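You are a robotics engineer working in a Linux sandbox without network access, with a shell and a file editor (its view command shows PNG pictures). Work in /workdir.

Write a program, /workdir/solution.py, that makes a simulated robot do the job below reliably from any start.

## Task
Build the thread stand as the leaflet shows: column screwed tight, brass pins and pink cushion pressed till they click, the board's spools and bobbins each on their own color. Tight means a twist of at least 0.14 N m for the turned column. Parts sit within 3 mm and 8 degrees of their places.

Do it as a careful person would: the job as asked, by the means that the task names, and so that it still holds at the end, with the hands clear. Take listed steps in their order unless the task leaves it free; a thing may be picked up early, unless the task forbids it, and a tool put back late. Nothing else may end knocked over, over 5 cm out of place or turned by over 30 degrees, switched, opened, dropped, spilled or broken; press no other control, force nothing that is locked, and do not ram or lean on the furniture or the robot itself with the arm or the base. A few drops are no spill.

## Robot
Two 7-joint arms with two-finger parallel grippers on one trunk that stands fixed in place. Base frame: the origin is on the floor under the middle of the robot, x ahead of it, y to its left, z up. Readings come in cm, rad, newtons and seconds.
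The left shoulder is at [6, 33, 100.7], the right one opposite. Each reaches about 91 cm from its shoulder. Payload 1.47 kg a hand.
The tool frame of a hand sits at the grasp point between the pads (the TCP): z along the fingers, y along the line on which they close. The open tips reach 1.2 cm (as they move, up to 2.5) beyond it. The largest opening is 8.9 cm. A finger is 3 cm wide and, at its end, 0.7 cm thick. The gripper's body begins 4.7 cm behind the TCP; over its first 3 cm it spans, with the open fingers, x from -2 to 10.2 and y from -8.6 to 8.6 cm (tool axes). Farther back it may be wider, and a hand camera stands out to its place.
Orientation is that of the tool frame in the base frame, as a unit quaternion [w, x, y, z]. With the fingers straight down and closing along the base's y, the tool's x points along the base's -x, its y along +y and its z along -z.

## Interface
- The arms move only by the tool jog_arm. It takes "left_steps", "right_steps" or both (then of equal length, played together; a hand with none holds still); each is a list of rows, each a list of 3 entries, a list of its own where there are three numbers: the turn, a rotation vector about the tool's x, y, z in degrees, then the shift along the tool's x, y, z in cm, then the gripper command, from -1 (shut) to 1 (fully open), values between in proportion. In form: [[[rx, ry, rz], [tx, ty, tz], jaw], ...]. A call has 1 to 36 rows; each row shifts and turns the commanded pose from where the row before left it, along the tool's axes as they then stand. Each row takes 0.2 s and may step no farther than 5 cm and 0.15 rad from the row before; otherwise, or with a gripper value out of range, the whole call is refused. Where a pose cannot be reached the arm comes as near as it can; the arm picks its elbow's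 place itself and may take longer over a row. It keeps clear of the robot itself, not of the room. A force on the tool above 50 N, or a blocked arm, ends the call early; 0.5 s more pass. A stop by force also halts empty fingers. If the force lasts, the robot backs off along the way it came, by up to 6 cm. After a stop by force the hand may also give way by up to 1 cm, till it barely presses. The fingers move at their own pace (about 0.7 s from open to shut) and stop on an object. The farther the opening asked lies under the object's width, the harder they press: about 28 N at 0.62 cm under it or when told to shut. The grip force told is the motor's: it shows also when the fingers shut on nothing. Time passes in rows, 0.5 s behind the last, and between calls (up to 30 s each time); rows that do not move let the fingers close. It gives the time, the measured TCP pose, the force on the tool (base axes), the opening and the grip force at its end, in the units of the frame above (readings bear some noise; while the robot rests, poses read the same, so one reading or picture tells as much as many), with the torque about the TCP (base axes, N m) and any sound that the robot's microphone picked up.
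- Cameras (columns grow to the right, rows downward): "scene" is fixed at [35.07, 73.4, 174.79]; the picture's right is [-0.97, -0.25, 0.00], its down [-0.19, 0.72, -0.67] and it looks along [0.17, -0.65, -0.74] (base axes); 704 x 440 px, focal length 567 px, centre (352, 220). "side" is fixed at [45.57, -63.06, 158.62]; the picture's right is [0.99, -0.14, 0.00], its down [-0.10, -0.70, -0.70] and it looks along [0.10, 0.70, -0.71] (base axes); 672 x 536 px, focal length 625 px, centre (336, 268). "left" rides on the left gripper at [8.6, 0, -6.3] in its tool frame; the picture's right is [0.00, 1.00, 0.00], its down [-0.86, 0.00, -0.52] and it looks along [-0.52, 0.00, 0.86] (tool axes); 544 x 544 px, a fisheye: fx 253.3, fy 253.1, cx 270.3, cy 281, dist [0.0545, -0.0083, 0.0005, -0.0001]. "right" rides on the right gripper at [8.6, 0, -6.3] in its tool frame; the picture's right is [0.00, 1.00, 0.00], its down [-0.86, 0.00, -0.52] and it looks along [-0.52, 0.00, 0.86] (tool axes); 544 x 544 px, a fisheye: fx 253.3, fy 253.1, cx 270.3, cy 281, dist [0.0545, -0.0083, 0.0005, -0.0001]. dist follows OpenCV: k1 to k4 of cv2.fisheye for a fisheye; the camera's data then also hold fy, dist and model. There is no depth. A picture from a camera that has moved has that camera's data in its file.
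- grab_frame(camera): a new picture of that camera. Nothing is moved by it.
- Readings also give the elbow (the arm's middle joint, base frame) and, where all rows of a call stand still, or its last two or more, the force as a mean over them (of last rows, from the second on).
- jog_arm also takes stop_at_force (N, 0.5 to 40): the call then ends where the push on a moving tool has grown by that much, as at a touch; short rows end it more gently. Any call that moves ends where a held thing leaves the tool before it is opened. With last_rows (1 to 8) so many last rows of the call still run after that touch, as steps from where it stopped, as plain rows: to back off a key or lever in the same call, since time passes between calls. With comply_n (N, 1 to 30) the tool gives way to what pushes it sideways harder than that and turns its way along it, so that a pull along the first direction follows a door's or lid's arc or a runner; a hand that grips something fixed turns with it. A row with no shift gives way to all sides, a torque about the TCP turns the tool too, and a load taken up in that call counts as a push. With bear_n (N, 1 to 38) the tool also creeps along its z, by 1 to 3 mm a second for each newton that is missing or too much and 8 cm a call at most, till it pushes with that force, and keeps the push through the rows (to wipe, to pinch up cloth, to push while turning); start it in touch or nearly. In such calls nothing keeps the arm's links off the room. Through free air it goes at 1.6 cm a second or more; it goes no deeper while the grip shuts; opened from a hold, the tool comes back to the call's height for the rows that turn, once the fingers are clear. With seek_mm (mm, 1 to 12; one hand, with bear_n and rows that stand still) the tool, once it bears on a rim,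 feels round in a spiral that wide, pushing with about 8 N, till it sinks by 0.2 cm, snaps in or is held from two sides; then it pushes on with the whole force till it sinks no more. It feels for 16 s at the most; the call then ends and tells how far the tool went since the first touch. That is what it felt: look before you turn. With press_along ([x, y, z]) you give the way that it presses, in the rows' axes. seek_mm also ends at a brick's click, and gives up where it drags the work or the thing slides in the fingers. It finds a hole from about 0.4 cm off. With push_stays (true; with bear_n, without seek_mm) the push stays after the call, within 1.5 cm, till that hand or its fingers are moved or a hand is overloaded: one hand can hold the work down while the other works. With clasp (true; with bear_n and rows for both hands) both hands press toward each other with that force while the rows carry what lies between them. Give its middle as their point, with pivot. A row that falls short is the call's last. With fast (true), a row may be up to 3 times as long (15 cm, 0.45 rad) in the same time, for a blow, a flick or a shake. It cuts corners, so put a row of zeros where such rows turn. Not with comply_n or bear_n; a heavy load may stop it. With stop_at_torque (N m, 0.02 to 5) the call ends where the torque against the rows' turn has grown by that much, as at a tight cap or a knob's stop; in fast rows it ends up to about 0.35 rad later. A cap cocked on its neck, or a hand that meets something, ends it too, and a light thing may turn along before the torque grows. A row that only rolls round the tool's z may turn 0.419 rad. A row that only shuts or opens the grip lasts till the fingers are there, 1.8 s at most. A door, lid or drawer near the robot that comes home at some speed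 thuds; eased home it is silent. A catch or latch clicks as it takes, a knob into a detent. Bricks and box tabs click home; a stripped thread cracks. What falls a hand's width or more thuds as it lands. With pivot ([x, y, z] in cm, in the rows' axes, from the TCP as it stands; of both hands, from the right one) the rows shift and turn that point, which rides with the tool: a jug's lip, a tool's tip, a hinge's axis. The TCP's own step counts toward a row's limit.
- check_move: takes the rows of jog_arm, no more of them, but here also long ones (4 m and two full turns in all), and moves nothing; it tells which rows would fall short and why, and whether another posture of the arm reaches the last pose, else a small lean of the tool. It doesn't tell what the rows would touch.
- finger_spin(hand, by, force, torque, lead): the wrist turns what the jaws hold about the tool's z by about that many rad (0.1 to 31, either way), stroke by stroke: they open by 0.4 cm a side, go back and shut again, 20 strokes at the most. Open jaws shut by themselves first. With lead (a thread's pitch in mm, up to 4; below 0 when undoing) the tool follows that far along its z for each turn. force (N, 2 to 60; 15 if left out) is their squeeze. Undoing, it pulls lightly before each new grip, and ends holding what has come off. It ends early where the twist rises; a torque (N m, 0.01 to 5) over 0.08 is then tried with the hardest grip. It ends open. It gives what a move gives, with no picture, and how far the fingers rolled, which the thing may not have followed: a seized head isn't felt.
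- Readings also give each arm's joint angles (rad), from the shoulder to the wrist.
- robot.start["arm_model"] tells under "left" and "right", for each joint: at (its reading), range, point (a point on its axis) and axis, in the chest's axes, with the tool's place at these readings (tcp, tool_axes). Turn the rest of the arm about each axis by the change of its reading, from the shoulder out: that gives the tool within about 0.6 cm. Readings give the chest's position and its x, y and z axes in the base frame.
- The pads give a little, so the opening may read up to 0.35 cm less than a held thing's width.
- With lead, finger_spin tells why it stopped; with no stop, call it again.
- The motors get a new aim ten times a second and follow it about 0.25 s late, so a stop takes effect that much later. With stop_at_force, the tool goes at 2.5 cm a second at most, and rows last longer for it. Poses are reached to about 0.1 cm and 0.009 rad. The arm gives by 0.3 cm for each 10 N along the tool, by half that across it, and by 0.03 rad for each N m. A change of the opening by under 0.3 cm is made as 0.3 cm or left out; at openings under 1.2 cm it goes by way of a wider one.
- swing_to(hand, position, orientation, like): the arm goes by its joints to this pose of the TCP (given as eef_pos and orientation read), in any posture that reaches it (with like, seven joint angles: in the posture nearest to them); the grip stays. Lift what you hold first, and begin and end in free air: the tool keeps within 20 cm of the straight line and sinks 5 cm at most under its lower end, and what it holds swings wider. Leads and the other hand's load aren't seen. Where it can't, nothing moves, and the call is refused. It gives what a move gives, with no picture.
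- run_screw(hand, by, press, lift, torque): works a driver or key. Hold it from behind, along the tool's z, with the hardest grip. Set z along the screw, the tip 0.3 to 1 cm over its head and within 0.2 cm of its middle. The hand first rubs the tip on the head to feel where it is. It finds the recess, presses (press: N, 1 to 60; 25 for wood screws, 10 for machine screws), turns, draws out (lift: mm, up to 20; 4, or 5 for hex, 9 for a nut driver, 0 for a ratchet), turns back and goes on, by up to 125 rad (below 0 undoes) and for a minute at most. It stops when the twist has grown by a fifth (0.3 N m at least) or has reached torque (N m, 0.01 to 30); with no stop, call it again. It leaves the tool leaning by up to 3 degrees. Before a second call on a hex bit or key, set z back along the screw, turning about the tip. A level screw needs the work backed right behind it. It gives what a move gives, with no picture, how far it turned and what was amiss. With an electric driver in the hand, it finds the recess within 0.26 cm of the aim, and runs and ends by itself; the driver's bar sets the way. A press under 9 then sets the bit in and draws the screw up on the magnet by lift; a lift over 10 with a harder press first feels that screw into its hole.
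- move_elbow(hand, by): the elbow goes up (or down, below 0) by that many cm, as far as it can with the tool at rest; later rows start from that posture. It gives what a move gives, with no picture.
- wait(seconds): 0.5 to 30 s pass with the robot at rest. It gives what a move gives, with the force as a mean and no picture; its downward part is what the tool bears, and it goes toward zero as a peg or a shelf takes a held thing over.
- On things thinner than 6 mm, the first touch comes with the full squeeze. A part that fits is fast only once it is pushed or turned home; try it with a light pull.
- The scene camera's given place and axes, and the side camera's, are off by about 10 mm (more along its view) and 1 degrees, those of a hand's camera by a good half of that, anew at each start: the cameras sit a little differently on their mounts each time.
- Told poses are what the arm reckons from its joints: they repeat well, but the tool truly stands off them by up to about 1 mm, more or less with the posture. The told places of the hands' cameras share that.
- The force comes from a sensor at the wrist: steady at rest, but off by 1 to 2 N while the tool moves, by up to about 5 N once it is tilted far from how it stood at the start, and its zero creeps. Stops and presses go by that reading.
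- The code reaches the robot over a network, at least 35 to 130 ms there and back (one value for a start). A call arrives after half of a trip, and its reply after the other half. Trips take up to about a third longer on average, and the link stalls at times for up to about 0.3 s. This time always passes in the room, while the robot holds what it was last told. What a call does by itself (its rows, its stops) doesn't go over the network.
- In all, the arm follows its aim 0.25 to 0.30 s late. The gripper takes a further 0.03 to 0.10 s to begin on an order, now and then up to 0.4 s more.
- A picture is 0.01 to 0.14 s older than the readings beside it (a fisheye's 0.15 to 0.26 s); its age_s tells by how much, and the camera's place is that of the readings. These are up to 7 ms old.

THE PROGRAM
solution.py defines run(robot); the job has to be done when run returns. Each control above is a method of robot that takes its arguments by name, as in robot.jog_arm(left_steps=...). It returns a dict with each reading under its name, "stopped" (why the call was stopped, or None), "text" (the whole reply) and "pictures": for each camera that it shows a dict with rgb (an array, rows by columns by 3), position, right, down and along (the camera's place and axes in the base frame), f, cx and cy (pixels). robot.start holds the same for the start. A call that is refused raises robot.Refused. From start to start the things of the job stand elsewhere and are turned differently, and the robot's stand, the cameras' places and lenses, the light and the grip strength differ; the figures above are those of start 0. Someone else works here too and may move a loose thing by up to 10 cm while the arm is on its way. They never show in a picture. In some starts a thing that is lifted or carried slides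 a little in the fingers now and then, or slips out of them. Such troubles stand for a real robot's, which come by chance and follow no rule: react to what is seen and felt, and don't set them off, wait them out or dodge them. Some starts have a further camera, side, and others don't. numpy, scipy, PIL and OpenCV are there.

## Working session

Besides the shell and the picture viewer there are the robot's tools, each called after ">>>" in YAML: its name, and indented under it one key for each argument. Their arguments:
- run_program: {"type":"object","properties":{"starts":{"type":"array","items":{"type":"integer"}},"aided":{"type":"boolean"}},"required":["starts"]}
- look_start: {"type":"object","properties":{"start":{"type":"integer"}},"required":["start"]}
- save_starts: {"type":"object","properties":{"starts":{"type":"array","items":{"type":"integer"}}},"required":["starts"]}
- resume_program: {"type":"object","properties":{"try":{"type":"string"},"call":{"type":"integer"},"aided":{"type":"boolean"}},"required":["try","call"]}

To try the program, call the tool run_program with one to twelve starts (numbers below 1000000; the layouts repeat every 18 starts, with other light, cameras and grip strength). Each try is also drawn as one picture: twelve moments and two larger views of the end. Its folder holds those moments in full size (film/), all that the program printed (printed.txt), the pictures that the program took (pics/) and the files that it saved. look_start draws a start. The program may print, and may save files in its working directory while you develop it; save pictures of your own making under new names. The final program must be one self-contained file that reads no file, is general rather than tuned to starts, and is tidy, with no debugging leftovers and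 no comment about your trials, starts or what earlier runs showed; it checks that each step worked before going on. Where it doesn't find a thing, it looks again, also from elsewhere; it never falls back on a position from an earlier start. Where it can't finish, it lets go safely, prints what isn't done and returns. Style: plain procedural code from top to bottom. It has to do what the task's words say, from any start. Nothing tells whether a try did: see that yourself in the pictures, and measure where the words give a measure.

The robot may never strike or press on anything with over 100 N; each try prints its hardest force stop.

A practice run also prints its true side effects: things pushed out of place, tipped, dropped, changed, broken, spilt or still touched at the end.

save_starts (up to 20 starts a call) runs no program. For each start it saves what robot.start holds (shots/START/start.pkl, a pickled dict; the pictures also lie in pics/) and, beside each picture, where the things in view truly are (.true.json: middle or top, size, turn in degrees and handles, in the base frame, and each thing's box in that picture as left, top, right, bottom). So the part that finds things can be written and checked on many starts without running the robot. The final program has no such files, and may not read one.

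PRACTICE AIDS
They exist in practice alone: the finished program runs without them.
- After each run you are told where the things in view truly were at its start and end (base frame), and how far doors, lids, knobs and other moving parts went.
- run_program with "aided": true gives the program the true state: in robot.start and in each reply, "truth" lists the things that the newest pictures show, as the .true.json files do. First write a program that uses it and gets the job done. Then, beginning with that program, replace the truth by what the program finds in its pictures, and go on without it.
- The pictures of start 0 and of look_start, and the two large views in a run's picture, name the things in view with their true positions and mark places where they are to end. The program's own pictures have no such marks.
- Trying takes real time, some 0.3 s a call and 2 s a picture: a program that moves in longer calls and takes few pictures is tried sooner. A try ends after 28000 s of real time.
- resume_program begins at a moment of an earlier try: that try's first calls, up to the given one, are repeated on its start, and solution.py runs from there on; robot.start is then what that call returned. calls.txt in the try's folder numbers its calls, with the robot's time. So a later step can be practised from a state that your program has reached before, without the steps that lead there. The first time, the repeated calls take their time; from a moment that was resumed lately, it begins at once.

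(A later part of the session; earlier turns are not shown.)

```bash
cd /workdir; cmp solution.py final3.py && echo same; cat > cs.py <<'EOF'
# compact view of calls.txt: runs of calls between pictures
import sys,glob,itertools,os
r='runs/'+sys.argv[1]; pics=sorted((os.path.basename(p)[:-4] for p in glob.glob(r+'/pics/*.png') if '/000_' not in p),key=lambda n:int(n.split('_')[0]))
j=c=0; out=[]
for l in open(r+'/calls.txt'):
    n,t,_,k=l.split()[:4]
    if k=='grab_frame':
        p=pics.pop(0) if pics else '?_?'; out.append(('\n%s@%.0f j%d c%d '%(n,float(t),j,c) if j>5 or c>5 else '')+p.split('_')[0]+p.split('_')[1][0].upper()); j=c=0
    elif k=='check_move': c+=1
    else: j+=1
print(*out)
EOF
python cs.py 039_start140
```

```text
same
007L 010L 014L 017L 021L 
27@47 j7 c2 034L 038L 041L 044L 048L 054R 058R 062R 065R 069R 073R 076R 079R 083R 086R 093L 096L 100L 105L 108L 112L 115L 119L 123L 128L 131L 135L 138L 142L 145L 151R 154R 158R 161R 165R 168R 172R 175R 178R 182R 185R 188R 193R 
173@332 j9 c1 205R 208R 211R 214R 217R 221R 225R 
201@371 j7 c1 235R 
233@423 j31 c0 269R 276R 279R 282R 289L 294R 297R 300R 303R 306R 312L 317R 320R 323R 326R 330R 333R 336R 339R 342R 345R 348R 351R 355R 358R 361R 366L 369L 373L 376L 379L 382L 385L 388L 391L 394L 397L 400L 403L 407L 410L 414L 419R 422R 425R 428R 431R 435R 438R 441R 444R 447R 450R 453R 456R 459R 463R 468L 471L 474L 477L 480L 483L 486L 490L 493L 496L 499L 502L 505L 508L 511L 515L 526R 529R 532R 535R 538R 547R 550R 553R 556R 559R 562R 565R 568R 571R 574R 580L 583L 586L 589L 592L 595L 598L 606L 609L 613L 616L 619L 622L 625L 628L 632L 637R 640R 643R 646R 649R 652R 656R 659R 662R 665R 668R 671R 674R 677R 680R 685L 689L 692L 695L 698L 701L 704L 707L 710L 713L 716L 719L 722L 725L 728L 732L 738R 741R 744R 747R 750R 753R 756R 759R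 762R 765R 768R 771R 774R 777R 780R 786L 789L 792L 795L 798L 801L 804L 807L 810L 813L 816L 819L 822L 825L 828L 833L 
870@1302 j90 c1 927L 930L 933L 937L 
937@1423 j53 c3 996R 
971@1488 j30 c3 1031R 
998@1539 j24 c2 1058R 
1030@1599 j28 c3 1091L 1097L 
1044@1628 j7 c0 1105L 1110R 1118R 
1068@1679 j11 c0 1130R 1140L 1147L 
1096@1731 j10 c0 1158L 1162L 1168L 
1113@1765 j7 c0 1176L 1179L 1185L 
1130@1797 j7 c0 1193L 1196L 1202L 
1147@1824 j7 c0 1210L 1214L 
1158@1837 j6 c1 1222L 
1166@1852 j7 c0 1230L 1233L 1239L 
1183@1881 j7 c0 1247L 1250L 1257L 
1201@1911 j7 c0 1265L 1270R 1278R
```

View /workdir/runs/039_start140/film.png

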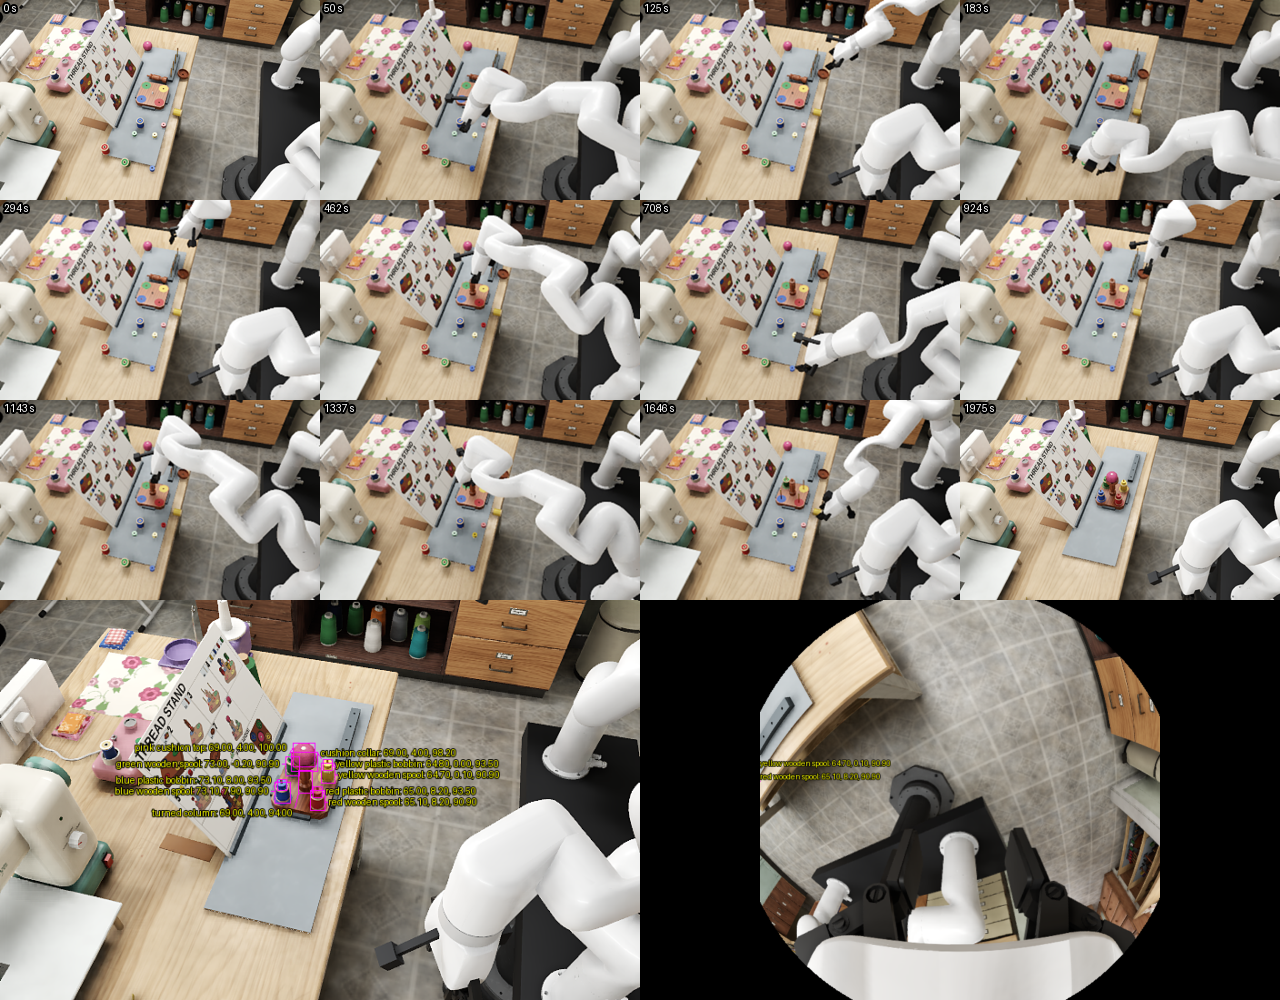

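```bash
cd /workdir && cmp solution.py final3.py && echo same && python cs.py 039_start140 | head -c 9000
```

```text
same
007L 010L 014L 017L 021L 
27@47 j7 c2 034L 038L 041L 044L 048L 054R 058R 062R 065R 069R 073R 076R 079R 083R 086R 093L 096L 100L 105L 108L 112L 115L 119L 123L 128L 131L 135L 138L 142L 145L 151R 154R 158R 161R 165R 168R 172R 175R 178R 182R 185R 188R 193R 
173@332 j9 c1 205R 208R 211R 214R 217R 221R 225R 
201@371 j7 c1 235R 
233@423 j31 c0 269R 276R 279R 282R 289L 294R 297R 300R 303R 306R 312L 317R 320R 323R 326R 330R 333R 336R 339R 342R 345R 348R 351R 355R 358R 361R 366L 369L 373L 376L 379L 382L 385L 388L 391L 394L 397L 400L 403L 407L 410L 414L 419R 422R 425R 428R 431R 435R 438R 441R 444R 447R 450R 453R 456R 459R 463R 468L 471L 474L 477L 480L 483L 486L 490L 493L 496L 499L 502L 505L 508L 511L 515L 526R 529R 532R 535R 538R 547R 550R 553R 556R 559R 562R 565R 568R 571R 574R 580L 583L 586L 589L 592L 595L 598L 606L 609L 613L 616L 619L 622L 625L 628L 632L 637R 640R 643R 646R 649R 652R 656R 659R 662R 665R 668R 671R 674R 677R 680R 685L 689L 692L 695L 698L 701L 704L 707L 710L 713L 716L 719L 722L 725L 728L 732L 738R 741R 744R 747R 750R 753R 756R 759R 762R 765R 768R 771R 774R 777R 780R 786L 789L 792L 795L 798L 801L 804L 807L 810L 813L 816L 819L 822L 825L 828L 833L 
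870@1302 j90 c1 927L 930L 933L 937L 
937@1423 j53 c3 996R 
971@1488 j30 c3 1031R 
998@1539 j24 c2 1058R 
1030@1599 j28 c3 1091L 1097L 
1044@1628 j7 c0 1105L 1110R 1118R 
1068@1679 j11 c0 1130R 1140L 1147L 
1096@1731 j10 c0 1158L 1162L 1168L 
1113@1765 j7 c0 1176L 1179L 1185L 
1130@1797 j7 c0 1193L 1196L 1202L 
1147@1824 j7 c0 1210L 1214L 
1158@1837 j6 c1 1222L 
1166@1852 j7 c0 1230L 1233L 1239L 
1183@1881 j7 c0 1247L 1250L 1257L 
1201@1911 j7 c0 1265L 1270R 1278R
```

```bash
cd /workdir && cat src/f_steps.py
```

```text
# ---------------------------------------------------------------- taking and leaving

def held_part(job, hand):
    """The hand's load, placed in the room."""
    position, frame = pose_of(job, hand)
    load = job["load"][hand]
    return placed(load, position + frame @ load["foot"], frame @ load["axis"])


def take_as_load(job, hand, part, width):
    """Notes where a part sits in the hand; the pads have centred it between them."""
    position, frame = pose_of(job, hand)
    flat = np.array([1.0, 0.0, 1.0])
    in_hand = placed(part, (part["foot"] - position) @ frame * flat, part["axis"] @ frame * flat)
    job["load"][hand] = dict(in_hand, width=width)


def reach_around(job, hand, part, position, frame, opening):
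    """Brings the open fingers round a part, looking at it on the way; returns the part as seen, or None."""
    start = way_out(job, hand, position, frame, opening)
    if start is None or not give_way_to(job, hand) or not travel(job, hand, start, frame, opening):
        return None
    view = look(job, hand)
    seen = seen_again(job, [view], part)
    if seen is None:
        forget(job, part)
    if seen is None or forget_moved(job, [view], part):
        return None
    error = middle_of(seen) - middle_of(part)
    if np.linalg.norm(error) > 0.1:
        move_straight(job, hand, start + error, frame)
    if settle_at(job, hand, position + error, frame, step=0.4, stop_at_force=5):
        if np.linalg.norm(pose_of(job, hand)[0] - position - error) > 0.3:
            move_straight(job, hand, start + error, frame, step=0.8)
            forget(job, part)
            return None
        shift(job, hand, 0.12 * UP)
    if part["kind"] == "pin" and lies_flat(part):
        shift(job, hand, -0.4 * UP, step=0.08, stop_at_force=2.5)
    return seen


def pick(job, plan):
    """Takes a part as planned and lifts it clear."""
    hand, width = plan["hand"], plan["width"]
    seen = reach_around(job, hand, plan["part"], plan["position"], plan["frame"], plan["opening"])
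    if seen is None:
        return False
    set_opening(job, hand, 0)
    if abs(width_of(job, hand) - width) < 0.33:
        take_as_load(job, hand, seen, width)
        forget(job, seen)
    else:
        set_opening(job, hand, plan["opening"])
    withdraw(job, hand)
    forget(job, seen)
    return job["load"][hand] is not None


def let_go(job, hand):
    """Opens the fingers where they are and takes them away."""
    part = held_part(job, hand)
    job["load"][hand] = None
    set_opening(job, hand, width_of(job, hand) + RELEASE_PLAY + 0.1)
    remember(job, part)
    withdraw(job, hand)
    return part


def has_slid(job, hand):
    """Looks at how the load sits in the fingers, and notes it if that has changed across the line of sight.

    Poses that hide much of their own outline fit too easily, and don't count.
    """
    views, part, (position, frame) = [look(job, hand)], held_part(job, hand), pose_of(job, hand)
    evidence = [evidence_for(job, views[0], part)]
    kept = rated(job, views, fit_to_edges(job, views, part, (2, 1.5), ((0.08, 0.03, 0.08), 0.015), frame), evidence)
    tilts = (0, -0.25, 0.25) if part["kind"] == "column" else (0,)
    grip, fits = position + frame[:, 2], []
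    for x, z, tilt in itertools.product((-1.4, -0.7, 0, 0.7, 1.4), (0, 0.7, 1.4), tilts):
        spin = turn(tilt * frame[:, 1])
        guess = placed(part, grip + spin @ (part["foot"] - grip) + frame @ (x, 0, z), spin @ part["axis"])
        fits.append(fit_to_edges(job, views, guess, (5, 4, 3, 2, 1.5), ((0.4, 0.03, 0.4), (0.15, 0.01, 0.15)), frame))
    usual = np.median([fit["outline"] for fit in fits])
    best = best_pose([rated(job, views, fit, evidence) for fit in fits if fit["outline"] > 0.8 * usual],
                     max(kept["quality"] + 1, SURE))
    sight = unit(middle_of(part) - camera_of(job, views[0])[0])
    if best is None or np.linalg.norm(np.cross(best["foot"] - part["foot"], sight)) < 0.25:
        return False
    take_as_load(job, hand, best, job["load"][hand]["width"])
    return True


def hover(job, hand, goal, heights):
    """Carries the load to one of these heights over its goal; returns the tool pose that puts it there, or None."""
    for height in heights:
        for position, frame in leaving_poses(job, hand, goal, height)[:4]:
            arrived = travel(job, hand, position + height * UP, frame)
            if job["load"][hand] is None:
                return None
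            if arrived:
                return position, frame
    return None


def set_down(job, hand, goals):
    """Puts the load on the board at the first of these poses that can be reached.

    Where the fingers reach past a part that is to lie, it is let go as low as they allow.
    """
    for lift, goal in itertools.product((0, 0.7, 1.4, 2.2), goals):
        if lift and not lies_flat(goal):
            continue
        pose = job["load"][hand] and hover(job, hand, dict(goal, foot=goal["foot"] + lift * UP), (1.5 + SAG, 2.0))
        if pose is not None:
            shift(job, hand, (pose[0][2] - pose_of(job, hand)[0][2] - 0.7) * UP, step=0.2, stop_at_force=2.5)
        if job["load"][hand] is None:
            return
        if pose is not None:
            part = placed(let_go(job, hand), goal["foot"], goal["axis"])
            seen = seen_again(job, [look(job, hand)], part, (0.4, 0.4, 0.04))
            forget(job, part) if seen is None else remember(job, seen)
            return


def put_aside(job, hand):
    """Frees the hand of its load, on a free spot of the board if it can, else right under it."""
    if job["load"][hand] is not None:
        part = held_part(job, hand)
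        withdraw(job, hand)
        upright, usual = resting_places(job, part, [UP]), resting_places(job, part, resting_axes(part["kind"]))
        set_down(job, hand, usual + upright if part["kind"] == "pin" else upright + usual)
    if job["load"][hand] is not None:
        shift(job, hand, -20 * UP, step=0.3, stop_at_force=2.5)
    if job["load"][hand] is not None:
        forget(job, let_go(job, hand))


# ---------------------------------------------------------------- fitting

def ease(job, hand, unloaded):
    """Gives way to what pushes the tool sideways; returns the step taken."""
    push = (steady_force(job, hand) - unloaded) * (1, 1, 0)
    step = unit(push) * min(0.014 * np.linalg.norm(push), 0.2) * (np.linalg.norm(push) > 2.5)
    if step.any():
        shift(job, hand, step)
    return step


def tap(job, hand, start, frame, level, sink):
    """Lowers the load from a point till it touches or has sunk this far under a level; returns where the tool ends.

    A load that stops a little under the level has only grazed the edge of its hole, and is lowered on.
    """
    position = pose_of(job, hand)[0]
    points = np.array([np.r_[position[:2], max(position[2], start[2])], start, start])
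    if jog(job, hand, rows_through(job, hand, points, [frame] * 3)):
        return pose_of(job, hand)[0]
    height, before = start[2], level
    while True:
        shift(job, hand, (level - sink - 0.25 - height) * UP, step=0.15, stop_at_force=2.5)
        height = pose_of(job, hand)[0][2]
        if job["load"][hand] is None or not level - sink <= height < before - 0.06:
            return pose_of(job, hand)[0]
        before = height


def feel_length(job, hand, home, frame, seat):
    """Touches the base with a pin, beside its hole, to learn how far it stands out of the fingers.

    Returns the corrected tool position for the pin on its seat, or None.
    """
    level = home[2] + seat["entry"]
    start = np.r_[home[:2] + (0.9, 0), pose_of(job, hand)[0][2]]
    longer = tap(job, hand, start, frame, level, 1.6)[2] - level
    load = job["load"][hand]
    if load is None or longer < -1.6:
        return None
    load["foot"] = load["foot"] - longer * load["axis"]
    return home + longer * UP


def feel_in(job, hand, home, frame, seat):
    """Taps round the seat, each time where the hole most likely is, till the load sinks in.

    home is where the tool should be with the load on its seat. The load's place is less sure along
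    the pads than across them. It is lifted well clear between taps till their heights agree, and
    farther still if it never sinks, since it may then hang lower in the fingers than was thought.
    """
    steps = np.arange(-1, 1.01, 0.025)
    grid = np.stack(np.meshgrid(steps, steps, indexing="ij"), axis=-1)
    across, along = grid @ frame[:2, 1], grid @ np.cross(frame[:, 1], UP)[:2]
    belief = sum(share / (a * b) * np.exp(-0.5 * ((along / a) ** 2 + (across / b) ** 2))
                 for share, a, b in ((0.65, 0.1, 0.1), (0.27, 0.35, 0.12), (0.08, 0.3, 0.25)))
    touches, clear = [seat["entry"]], pose_of(job, hand)[0][2] - home[2]
    for _ in range(45):
        level = sorted(touches)[-2:][0]
        agree = len(touches) > 3 and np.ptp(touches[1:]) < 0.4
        start = max(max(touches) + 0.3, 0 if agree else clear)
        chance = ndimage.gaussian_filter(belief, 0.7 * seat["play"] / 0.025)
        aim = grid[np.unravel_index(chance.argmax(), chance.shape)]
        end = tap(job, hand, home + (*aim, start), frame, home[2] + level, seat["sink"]) - home
        if job["load"][hand] is None or end[2] < level - seat["sink"]:
            return job["load"][hand] is not None
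        touches.append(end[2])
        for spot, share in ((end[:2], 0.9), (aim, 0.3)):
            belief *= 1 - share / (1 + np.exp((np.linalg.norm(grid - spot, axis=-1) - seat["play"]) / 0.02))
    shift(job, hand, (max(touches) - touches[-1] + 2) * UP)
    if job["load"][hand] is not None:
        job["load"][hand]["foot"] -= (max(touches) - seat["entry"]) * job["load"][hand]["axis"]
    return False


def slide_down(job, hand, height, unloaded):
    """Lowers a load that is on its peg till the tool is at this height or the load rests; returns what is left."""
    for _ in range(3):
        ease(job, hand, unloaded)
        before = pose_of(job, hand)[0][2]
        if before - height < 0.1 or job["load"][hand] is None:
            break
        if not shift(job, hand, (height - before) * UP, step=0.25, stop_at_force=4):
            break
        if pose_of(job, hand)[0][2] - height < 0.45:
            break
    return pose_of(job, hand)[0][2] - height


def press(job, hand, force, way, unloaded):
    """Presses straight down, harder step by step, till it clicks or this force or way is reached.

    Returns the height to which the tool came before anything resisted.
    """
    start, free_way = pose_of(job, hand)[0], 0
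    for _ in range(16):
        push, gone = force_on(job, hand) - unloaded, start - pose_of(job, hand)[0]
        free_way = gone[2] if push[2] < 3 else free_way
        if "snap" in job["heard"] or push[2] > force or gone[2] > way:
            break
        aside = (0.02 * push + 0.5 * gone) * (1, 1, 0)
        if shift(job, hand, aside - np.clip(0.05 * (force - push[2]), 0.12, 0.35) * UP, step=0.15, rest=3):
            break
    for _ in range(8):
        push = force_on(job, hand) - unloaded
        if push[2] < 3:
            break
        shift(job, hand, push * (0.014, 0.014, 0.035), rest=3)
    return start[2] - free_way


def line_up(job, hand, seat):
    """Carries the load over its seat; returns the tool pose that has it on the seat and the gap to leave, or None.

    A pin mirrors its surroundings, so its hold is not judged by eye.
    """
    for looks_left in (2, 1, 0):
        for gap in seat["gaps"]:
            goal = placed(job["load"][hand], seat["foot"] + gap * UP, UP)
            pose = hover(job, hand, goal, seat["entry"] - gap + np.array([1.2 + SAG, 0.9]))
            if pose is not None or job["load"][hand] is None:
                break
        if pose is None:
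            return None
        if goal["kind"] == "pin" or not looks_left or not has_slid(job, hand):
            return None if job["load"][hand] is None else (pose[0] - gap * UP, pose[1], gap)


def seat_part(job, hand, seat):
    """Brings the load onto its seat, lets it go there and looks whether it stays.

    A pin that goes all the way in freely and without a click is upside down, and stays in the hand.
    """
    for other in job["parts"]:
        if not other["seated"]:
            other.pop("seat", None)
    part = job["parts"][job["load"][hand]["id"]]
    part["seat"] = seat
    lined_up = line_up(job, hand, seat)
    if lined_up is None:
        return
    home, frame, gap = lined_up
    unloaded, job["heard"] = force_on(job, hand), ""
    if part["kind"] == "pin":
        home = feel_length(job, hand, home, frame, seat)
    if home is None or not feel_in(job, hand, home, frame, seat):
        return
    if part["kind"] in PUSH_FITS:
        ease(job, hand, unloaded)
        way = pose_of(job, hand)[0][2] - home[2] + 0.6
        met_at = press(job, hand, 15 if part["kind"] == "pin" else 22, way, unloaded)
        part["clicked"] = "snap" in job["heard"]
        if part["kind"] == "pin" and job["load"][hand] and not part["clicked"] and met_at < home[2] + 0.4:
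            job["load"][hand], part["foot_known"] = reversed_part(job["load"][hand]), True
            return
    else:
        slide_down(job, hand, home[2] + (gap if gap > seat["proud"] else gap - 0.3), unloaded)
    ease(job, hand, unloaded)
    if job["load"][hand] is None:
        return
    let_go(job, hand)
    if part["clicked"]:
        note_seated(job, part)
    elif not found_on_seat(job, [look(job, hand)], part):
        if not found_on_seat(job, views_from(job, hand, base_poses(job, hand)[:3]), part):
            forget(job, part)


def stroke_plans(job, column):
    """Ways to turn the standing column stroke by stroke: hand, first tool pose and the stroke's angle."""
    band = KINDS["column"]["bands"][0]
    feet, axes, firmness = holds_for("column", band)
    steep = axes[:, 2] < -0.95
    positions, frames = poses_around(column, feet[steep], axes[steep])
    scores = rate_poses(job, column, positions, frames, band[2], band[2] + 1.3, 4.5)
    scores = scores + (firmness[steep] - np.abs(feet[steep, 0] + 6 * axes[steep, 0]))[:, None]
    plans = []
    for count in (12, 8, 5, 3):
        worst = np.min([np.roll(scores, i, axis=2) for i in range(count + 1)], axis=0) + 0.15 * count
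        for flat in np.argsort(-worst, axis=None)[:3]:
            side, hold, first = np.unravel_index(flat, worst.shape)
            if np.isfinite(worst[side, hold, first]):
                plans.append((worst[side, hold, first], HANDS[side], positions[hold, first], frames[hold, first],
                              count * np.pi / 12))
    return [plan[1:] for plan in sorted(plans, key=lambda plan: -plan[0])]


def turn_about(job, hand, centre, pose, start, end, step, **options):
    """Turns the tool clockwise round an upright axis, from one angle past a pose to another."""
    angles = np.linspace(start, end, 1 + int(np.ceil(abs(end - start) / step)))[1:]
    spins = turn(-angles[:, None] * UP)
    positions = centre + spins @ (pose[0] - centre) - 0.1 * angles[:, None] / (2 * np.pi) * UP
    return jog(job, hand, rows_through(job, hand, positions, spins @ pose[1]), **options)


def twist_on(job, hand, centre):
    """The torque on the tool round an upright axis, in N m."""
    arm = (pose_of(job, hand)[0] - centre) / 100
    return job["reading"][hand + "_wrist_torque"][2] + np.cross(arm, job["reading"][hand + "_force"])[2]


def twist_home(job, hand, centre, idle):
    """Turns on by small steps till the twist, read at rest, is high enough; returns that twist."""
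    for _ in range(10):
        turn_about(job, hand, centre, pose_of(job, hand), 0, 0.03, 0.015)
        jog(job, hand, still_rows(job, hand, 2))
        twist = twist_on(job, hand, centre) - idle
        if twist >= TIGHT:
            break
    return twist


def screw_tight(job, column):
    """Turns the column down its thread till it is tight."""
    width = KINDS["column"]["bands"][0][2]
    for hand, position, frame, stroke in stroke_plans(job, column)[:4]:
        seen = reach_around(job, hand, column, position, frame, width + 1.3)
        if seen is not None or not column["seated"]:
            break
    else:
        return False
    if seen is None:
        return False
    centre, pose = middle_of(seen), pose_of(job, hand)
    unloaded, idle = steady_force(job, hand), twist_on(job, hand, centre)
    turned, twist, stopped = 0, 0, None
    while turned < 10 * np.pi and twist < TIGHT:
        set_opening(job, hand, 0 if stopped else width - 0.3)
        if abs(width_of(job, hand) - width) > 0.33:
            break
        step = ease(job, hand, unloaded)
        centre, pose = centre + step, (pose[0] + step, pose[1])
        if stopped:
            twist, stopped = twist_home(job, hand, centre, idle), None
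        else:
            stopped = turn_about(job, hand, centre, pose, 0, stroke, 0.12, stop_at_torque=0.15)
        from_halfway = pose_of(job, hand)[1] @ pose[1].T @ turn(stroke / 2 * UP)
        angle = stroke / 2 - Rotation.from_matrix(from_halfway).as_rotvec()[2]
        turned += max(angle, 0.5)
        set_opening(job, hand, width + 1.3)
        turn_about(job, hand, centre, pose, angle, 0, 0.14)
    set_opening(job, hand, width + 1.3)
    withdraw(job, hand)
    refit_base(job, hand)
    print(f"The column is screwed in with {twist:.2f} N m.")
    return twist >= TIGHT


def click_home(job, part):
    """Presses on a seated push fit with the finger tips till it clicks, or is felt to be all the way down."""
    top = part["seat"]["foot"] + length_of(part["kind"]) * UP
    hands = sorted(HANDS, key=lambda hand: np.linalg.norm(pose_of(job, hand)[0] - top))
    job["heard"] = ""
    touching = touch(job, hands, top + 2 * part["seat"]["proud"] * UP, 1.5)
    if touching is None:
        return False
    hand, unloaded = touching
    press(job, hand, 37, 2.5, unloaded)
    down = tip_height(job, hand) < top[2] + 0.25
    shift(job, hand, 2.5 * UP)
    return "snap" in job["heard"] or down


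# ---------------------------------------------------------------- the steps

def seat_of(job, part):
    """Where a part is to end; the pins fill the holes from the back."""
    colour = part.get("colour")
    if part["kind"] == "pin":
        colour = COLOURS[::-1][sum(p["kind"] == "pin" and p["done"] for p in job["parts"])]
    seat = SEATS[part["kind"]]
    place = (*HOLES.get(colour, (0, 0)), seat["height"])
    return dict(seat, place=place, foot=on_base(job, place))


def next_plan(job, kind):
    """The plan for the part of this kind that should go next: of those that can go straight, the hardest.

    A part that has fallen on the base goes first. Where none can be taken well, a neighbour is cleared away.
    """
    loose = [part for part in other_parts(job) if part["kind"] == kind and not part["seated"]]
    plans = list(filter(None, (best_of(plans_for(job, part, seat_of(job, part))) for part in loose)))
    if all(plan["ease"] < POOR_PLAN for plan in plans):
        return next(filter(None, (clearing_plan(job, part) for part in loose)), best_of(plans))
    fallen = [plan for plan in plans if box_distance(in_stand(job, middle_of(plan["part"])), PLATE) < 2.2]
    straight = [plan for plan in plans if plan["seat"] and plan["score"] > GOOD_PLAN and kind != "pin"]
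    return best_of(fallen) or min(straight, key=lambda plan: plan["score"], default=best_of(plans))


def move_next(job, kind):
    """Takes a part of this kind to its seat, or to a place that allows a better grip."""
    unknown = len(missing(job))
    for _ in range(6):
        plan = next_plan(job, kind)
        if plan is None:
            break
        hand, part = plan["hand"], job["parts"][plan["part"]["id"]]
        if pick(job, plan):
            part.update(searches=0, failed=())
            seat_part(job, hand, plan["seat"]) if plan["seat"] else set_down(job, hand, [plan["goal"]])
            put_aside(job, hand)
            return
        part["failed"] += (plan["frame"],)
        if len(missing(job)) > unknown:
            return
    for part in other_parts(job):
        if part["kind"] == kind and not part["seated"]:
            forget(job, part)


def finish_part(job, part):
    """Screws or presses home a seated part, if it needs that."""
    if part["kind"] == "column":
        part["done"] = screw_tight(job, part)
    else:
        part["done"] = part["kind"] not in PUSH_FITS or part["clicked"] or click_home(job, part)
    if part["done"]:
        part["foot"] = on_base(job, part["seat"]["place"])
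    else:
        forget(job, part)


def do_step(job, kind):
    """Fits all parts of a kind; tells whether that worked."""
    parts = [part for part in job["parts"] if part["kind"] == kind]
    for count in range(1, len(parts) + 1):
        for _ in range(9):
            at_hand = sum("foot" in part for part in parts) >= count
            if not at_hand or any(part["searches"] < 2 for part in missing(job)):
                search(job)
            if sum(part["seated"] for part in parts) < count:
                move_next(job, kind)
            for part in parts:
                if part["seated"] and not part["done"]:
                    finish_part(job, part)
            if sum(part["done"] for part in parts) >= count:
                break
            if any(part["searches"] > 5 for part in parts):
                return False
        else:
            return False
    return True


def new_job(robot):
    start = robot.start
    kinds = [("cushion", ()), ("spool", COLOURS), ("bobbin", COLOURS), ("column", ()), ("collar", ())]
    kinds += 4 * [("pin", ())]
    parts = [dict(kind=kind, seated=False, clicked=False, done=False, searches=0, failed=(), **extra)
             for kind, colours in kinds for extra in [dict(colour=colour) for colour in colours] or [{}]]
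    shoulder = {hand: np.add(start["arm_model"][hand]["point"][0], start["chest position"]) for hand in HANDS}
    return dict(robot=robot, reading=start, heard="", parts=[dict(part, id=i) for i, part in enumerate(parts)],
                shoulder=shoulder, jaw=dict.fromkeys(HANDS, 1.0), load=dict.fromkeys(HANDS),
                mount={hand: np.zeros(6) for hand in HANDS}, offset={hand: np.zeros(3) for hand in HANDS})


def build(job):
    views = []
    for hand in HANDS:
        near = get_bearings(job, hand) or get_bearings(job, hand)
        if near is None:
            return
        views += near + views_from(job, hand, board_poses(job, hand))
    find_missing(job, views)
    for kind in SEATS:
        if not do_step(job, kind):
            return


def run(robot):
    job = new_job(robot)
    try:
        build(job)
    except robot.Refused as refusal:
        print("The robot refused a move:", refusal)
    for hand in HANDS:
        with contextlib.suppress(robot.Refused):
            put_aside(job, hand)
            park(job, hand)
    left = [name_of(part) for part in job["parts"] if not part["done"]]
    print("Not done: " + ", ".join(left) + "." if left else "The thread stand is built.")
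```

```bash
cd /workdir && cat src/e_survey.py && grep -n "def seen_again" -A32 src/c_parts.py && grep -n "def well_in_view" -A22 src/c_parts.py
```

```text
# ---------------------------------------------------------------- looking round

def aimed_pose(job, hand, target, roll, lean, sideways, distance):
    """A tool pose whose camera looks at the target from this distance; the angles are in degrees."""
    heading = bearing(job, hand, target)
    sin, cos = np.sin(heading), np.cos(heading)
    tilt = np.radians(np.array([lean, sideways]) @ [[sin, -cos, 0], [cos, sin, 0]])
    frame = turn(tilt) @ turn((heading + np.radians(roll)) * UP) @ FINGERS_DOWN
    return target - frame @ (CAMERA + distance * unit((-0.3, 0, 0.95))), frame


def base_poses(job, hand):
    angles = ((100, 22, 0, 18), (0, 45, 0, 22), (-100, 22, 0, 18), (-40, 25, 25 * side_of(hand), 21))
    return [aimed_pose(job, hand, job["base"][:3], *row) for row in angles]


def close_poses(job, hand, target):
    poses = []
    for roll, least in ((100, 22), (0, 30), (-100, 22)):
        choices = [aimed_pose(job, hand, target, roll, lean, 0, 15) for lean in range(least, 62, 8)]
        poses += [pose for pose in choices if reach_margin(job, hand, *pose) > 3][:1]
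    return poses


def station_poses(job, hand, stations):
    """Tool poses for cameras at (x, y, z, lean) over the hand's side of the workplace."""
    poses = []
    for x, y, z, lean in stations:
        frame = turn([0, -np.radians(lean), 0]) @ FINGERS_DOWN
        poses.append((on_stand(job, (x, y * side_of(hand), z)) - frame @ CAMERA, frame))
    return poses


def board_poses(job, hand):
    return station_poses(job, hand, ((2, 9, 20, 19), (2, 21, 20, 19), (2, 33, 20, 19), (-11, 33, 19, 40),
                                     (-11, 17, 19, 40)))


def other_poses(job, hand):
    return station_poses(job, hand, ((-8, 3, 19, 15), (-6, 13, 17, 10), (-6, 26, 17, 10), (-9, 44, 20, 30),
                                     (4, 44, 20, 30), (9, 28, 19, 35)))


def views_from(job, hand, poses):
    """Pictures from these poses; each is drawn back as far as the things below it demand."""
    views = []
    if not give_way_to(job, hand):
        return views
    for position, frame in poses:
        positions = position + np.arange(12)[:, None] * unit(UP - (0.5, 0, 0))
        room = hand_clearance(job, positions, np.tile(frame, (12, 1, 1)), 8.88)
        if travel(job, hand, positions[np.argmax(room > 2)], frame, 8.88):
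            views.append(look(job, hand))
    return views


def overview(job, hand):
    """Looks down on the table from several places till the base shows; returns the view and the base."""
    for x, y in ((48, 8), (48, -2), (48, 20), (42, 8)):
        pose = np.array([x, y * side_of(hand), 110.0]), turn([0, -0.6, 0]) @ FINGERS_DOWN
        for view in views_from(job, hand, [pose]):
            base = find_base(job, view)
            if base is not None:
                return view, base
    return None, None


def tip_height(job, hand):
    position, frame = pose_of(job, hand)
    return (position + finger_balls(0)[:12, :3] @ frame.T)[:, 2].min()


def touch(job, hands, point, depth):
    """Lowers shut finger tips onto a point, to at most this depth under it.

    Returns the hand that now touches there and its force reading before the touch, or None.
    """
    leans = np.radians([(a, b, 0) for a in (-12, 0, 12) for b in (0, -12, -24)])
    frames = (turn(leans)[:, None] @ turn(np.arange(12)[:, None] * np.pi / 6 * UP) @ FINGERS_DOWN).reshape(-1, 3, 3)
    positions = point - frames[:, :, 2] * tip_reach(0)
    room = np.minimum(hand_clearance(job, positions + 1.5 * UP, frames, 0), 1.0)
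    scores = np.array([comfort(job, hand, positions, frames, 2.5) + room + 10 * frames[:, 2, 2] ** 2 for hand in hands])
    scores[0] += 0.5
    for best in np.argsort(-scores, axis=None)[:4]:
        side, i = np.unravel_index(best, scores.shape)
        hand = hands[side]
        if np.isfinite(scores[side, i]) and room[i] > 0.3 and give_way_to(job, hand):
            set_opening(job, hand, 0)
            if travel(job, hand, positions[i] + 1.5 * UP, frames[i]):
                settle_at(job, hand, positions[i] + 1.5 * UP, frames[i])
                unloaded = steady_force(job, hand)
                if shift(job, hand, -(1.5 + depth) * UP, step=0.1, stop_at_force=2.5):
                    return hand, unloaded
                shift(job, hand, (2.5 + depth) * UP)
                return None
    return None


def get_bearings(job, hand):
    """Finds the base and how the hand's camera sits; returns the views taken, or None.

    The first hand feels the base's height and sets the frame of the workplace; the second is
    brought into line with it.
    """
    first = "base" not in job
    view, base = overview(job, hand)
    if view is None:
        return None
    if first:
        job["base"], job["stand"] = base, stand_at(base)
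    views = [view] + views_from(job, hand, base_poses(job, hand))
    base, free = job["base"].copy(), [0, 1, 2, 3, 4, 5, 6, 7, 9]
    if first:
        job["mount"][hand], base, misfit = fit_to_dots(job, hand, views, base, free + [8])
        if misfit > 1:
            return None
        job["base"], job["stand"] = base.copy(), stand_at(base)
        if touch(job, [hand], on_base(job, (-4.0, 0, 0)), 0.8):
            base[2] = tip_height(job, hand)
            shift(job, hand, 2.5 * UP)
    job["mount"][hand], base, misfit = fit_to_dots(job, hand, views, base, free)
    if first:
        job["base"], job["stand"] = base, stand_at(base)
    else:
        job["offset"][hand] = base[:3] - job["base"][:3]
    return views[1:] if misfit < 1 else None


def forget(job, part):
    entry = job["parts"][part["id"]]
    if "foot" in entry:
        entry.update(was=entry.pop("foot"), seated=False)


def remember(job, part):
    job["parts"][part["id"]].update(foot=part["foot"], axis=part["axis"])


def missing(job):
    return [part for part in job["parts"] if "foot" not in part]


def forget_moved(job, views, skip=None):
    """Forgets the loose parts that these views show to be gone; tells whether there were any."""
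    gone = []
    for part in other_parts(job, skip):
        near = [view for view in views if not part["seated"] and well_in_view(job, view, part)]
        if near and seen_again(job, near, part, least=GONE) is None:
            gone.append(part)
    for part in gone:
        forget(job, part)
    return bool(gone)


def note_seated(job, part):
    job["parts"][part["id"]].update(foot=part["seat"]["foot"] + part["seat"]["proud"] * UP, axis=UP, seated=True)


def found_on_seat(job, views, part):
    """Notes a part as seated if a view from above shows it on the seat that it was taken to.

    Seen from the side, it might as well stand before its pin or behind it. From above, a spool's
    thread lies in shade, so its colour counts less.
    """
    pose = placed(part, part["seat"]["foot"] + part["seat"]["proud"] * UP, UP)
    for view in views:
        seen = rated(job, [view], fit_to_edges(job, [view], pose, (4, 3, 2, 1.5), ((0.1, 0.1, 0.4), 0.03)))
        steep = angle_between(camera_of(job, view)[0] - pose["foot"], UP) < 58
        likeness = seen["match"] + min(seen["cover"], 0) * (0.3 if part["kind"] == "spool" else 1)
        if steep and likeness > 0.25 and np.linalg.norm(seen["foot"] - pose["foot"]) < 0.5:
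            note_seated(job, part)
            return True
    return False


def beside_seat(job, views, part):
    """A bobbin as it rests on its spool, next to the pin that it was taken to, or None."""
    if part["kind"] != "bobbin" or "seat" not in part:
        return None
    near = [views[i] for i in views_of(job, views, part["seat"]["foot"], 4)]
    guesses = [placed(part, part["seat"]["foot"] + offset, UP) for offset in 1.3 * ring(16) if near]
    poses = [rated(job, near, fit_to_edges(job, near, pose, (3, 2, 1.5), ((0.2, 0.2, 0.1), 0.03))) for pose in guesses]
    return best_pose(poses, FOUND)


def look_closer(job, views, part):
    """Locates a part anew, with more views from near."""
    hand = min(HANDS, key=lambda hand: np.linalg.norm(middle_of(part) - job["shoulder"][hand]))
    views += views_from(job, hand, close_poses(job, hand, middle_of(part)))
    forget(job, part)
    found = locate(job, views, part) or beside_seat(job, views, part)
    if found is not None:
        remember(job, found)


def find_missing(job, views):
    """Locates the parts whose place isn't known; those that lean or show poorly get a closer look."""
    doubtful = []
    for part in missing(job) if views else ():
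        near = [views[i] for i in views_of(job, views, part["seat"]["foot"], 4)] if "seat" in part else []
        if near and found_on_seat(job, near, part):
            continue
        found = locate(job, views, part) or beside_seat(job, views, part)
        if found is not None:
            remember(job, found)
            odd = found["axis"][2] < 0.999 and found["kind"] != "column"
            if found["quality"] < SURE + (0.8 if odd else -0.3 * (found["kind"] == "pin")):
                doubtful.append(found)
    for part in doubtful:
        look_closer(job, views, part)


def search(job):
    """Looks for the parts whose place isn't known: first on the side where they were last, then from elsewhere."""
    left = np.mean([in_stand(job, part["was"])[1] for part in missing(job) if "was" in part] or [0]) > 0
    near, far = HANDS if left else HANDS[::-1]
    rounds = [[(near, board_poses)], [(near, base_poses), (far, base_poses), (far, board_poses)]]
    if any(part["searches"] for part in missing(job)):
        rounds = [rounds[0] + [(near, other_poses)] + rounds[1] + [(far, other_poses)]]
    for part in missing(job):
        part["searches"] += 1
    views = []
    for stations in rounds:
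        for hand, poses in stations:
            views += views_from(job, hand, poses(job, hand))
        forget_moved(job, views)
        find_missing(job, views)
        if not missing(job):
            break


def refit_base(job, hand):
    """Looks again at how the base lies in its jig."""
    views = views_from(job, hand, base_poses(job, hand)[:3])
    _, base, misfit = fit_to_dots(job, hand, views, job["base"], [6, 7, 9])
    if misfit < 1:
        job["base"] = base
    return views
344:def seen_again(job, views, part, slack=(0.25, 0.25, 0.04), least=STILL_THERE):
345-    """The part, corrected a little by these views, or None if it isn't where it should be."""
346-    pose = rated(job, views, fit_to_edges(job, views, part, (3, 2, 1.5), (slack, 0.03)))
347-    return pose if min(pose["quality"], 6 * pose["match"]) > least else None
348-
349-
350-def well_in_view(job, view, part):
351-    """Whether a view shows the place of a part from near and with nothing before it."""
352-    camera, points = camera_of(job, view), part_balls(part)[:, :3]
353-    line = middle_of(part) + (camera[0] - middle_of(part)) * np.linspace(0.02, 0.6, 30)[:, None]
354-    free = min((part_distance(line, other).min() for other in other_parts(job, part)), default=9)
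355-    shown = pixel_values(view["clear"], project(view, camera, points)) & in_sight(job, camera[0], points)
356-    near = np.linalg.norm(camera[0] - middle_of(part)) < 30
357-    return near and free > 0.6 * radius_of(part["kind"]) and shown.mean() > 0.75
350:def well_in_view(job, view, part):
351-    """Whether a view shows the place of a part from near and with nothing before it."""
352-    camera, points = camera_of(job, view), part_balls(part)[:, :3]
353-    line = middle_of(part) + (camera[0] - middle_of(part)) * np.linspace(0.02, 0.6, 30)[:, None]
354-    free = min((part_distance(line, other).min() for other in other_parts(job, part)), default=9)
355-    shown = pixel_values(view["clear"], project(view, camera, points)) & in_sight(job, camera[0], points)
356-    near = np.linalg.norm(camera[0] - middle_of(part)) < 30
357-    return near and free > 0.6 * radius_of(part["kind"]) and shown.mean() > 0.75
```

```bash
cd /workdir && python - <<'E'
from PIL import Image
names=['289_left','312_left','414_left','515_left','732_left','833_left']
im=Image.new('RGB',(544*3,544*2))
for i,n in enumerate(names):
    im.paste(Image.open(f'runs/039_start140/pics/{n}.png').convert('RGB'),((i%3)*544,(i//3)*544))
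im.save('v/s140.png')
E
sed -n 228,300p runs/039_start140/calls.txt | cut -c1-200; cat piclib.py
```

```text
228 417.0 s jog_arm
229 418.2 s jog_arm
230 419.4 s jog_arm
231 420.5 s jog_arm
232 422.6 s jog_arm
233 422.6 s grab_frame
234 422.9 s check_move
235 427.9 s jog_arm
236 431.6 s swing_to
237 431.8 s check_move
238 438.6 s jog_arm
239 438.7 s grab_frame
240 438.9 s check_move
241 443.5 s jog_arm
242 443.6 s grab_frame
243 443.8 s check_move
244 448.8 s jog_arm
245 448.9 s grab_frame
246 449.3 s check_move
247 455.3 s jog_arm
248 456.6 s jog_arm
249 456.7 s check_move
250 461.8 s jog_arm
251 461.8 s grab_frame
252 462.0 s check_move
253 467.1 s jog_arm
254 467.2 s check_move
255 472.0 s jog_arm
256 472.1 s grab_frame
257 472.3 s check_move
258 474.3 s jog_arm
259 474.4 s grab_frame
260 474.6 s check_move
261 476.6 s jog_arm
262 476.7 s grab_frame
263 476.8 s check_move
264 478.9 s jog_arm
265 479.0 s grab_frame
266 479.1 s check_move
267 482.2 s jog_arm
268 482.2 s grab_frame
269 482.6 s check_move
270 486.6 s jog_arm
271 486.8 s check_move
272 492.0 s jog_arm
273 492.1 s grab_frame
274 492.3 s check_move
275 497.1 s jog_arm
276 497.2 s check_move
277 502.3 s jog_arm
278 502.4 s grab_frame
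279 502.5 s check_move
280 505.2 s jog_arm
281 505.4 s grab_frame
282 505.5 s check_move
283 507.6 s jog_arm
284 507.6 s grab_frame
285 507.8 s check_move
286 510.6 s jog_arm
287 510.7 s grab_frame
288 510.9 s check_move
289 514.0 s jog_arm
290 514.0 s grab_frame
291 514.2 s check_move
292 517.1 s jog_arm
293 517.1 s grab_frame
294 517.3 s check_move
295 519.4 s jog_arm
296 519.4 s grab_frame
297 519.6 s check_move
298 521.6 s jog_arm
299 521.7 s grab_frame
300 521.9 s check_move
from shotlib import *
import json
def pic_views(folder,S,names,job,width=8.88):
    V=[]
    for n in names:
        h=n.split('_')[1]; s=[s for s in S if s['hand']==h][0]
        A=np.array([s['right'],s['down'],s['along']]).T; j0=pickle.loads(s['job'])
        rel=s['tool'][1].T@A; off=(np.array(s['position'])-s['tool'][0]-j0['offset'][h])@s['tool'][1]
        p=json.load(open(folder+'/'+n+'.json')); p['rgb']=cv2.imread(folder+'/'+n+'.png')[...,::-1].copy()
        F=Rotation.from_matrix(np.array([p['right'],p['down'],p['along']]).T@rel.T).as_matrix()
        tool=(np.array(p['position'])-F@off-job['offset'][h],F)
        v=make_view(job,h,p,tool,width); v.update(rgb=p['rgb'],tool=tool,width=width); V.append(v)
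    return V
def set_tool(job,v):
    h=v['hand']; q=Rotation.from_matrix(v['tool'][1]).as_quat()
    job['reading']={h+'_orientation':[q[3],*q[:3]],h+'_eef_pos':v['tool'][0]+job['offset'][h],h+'_width':v['width']}
```

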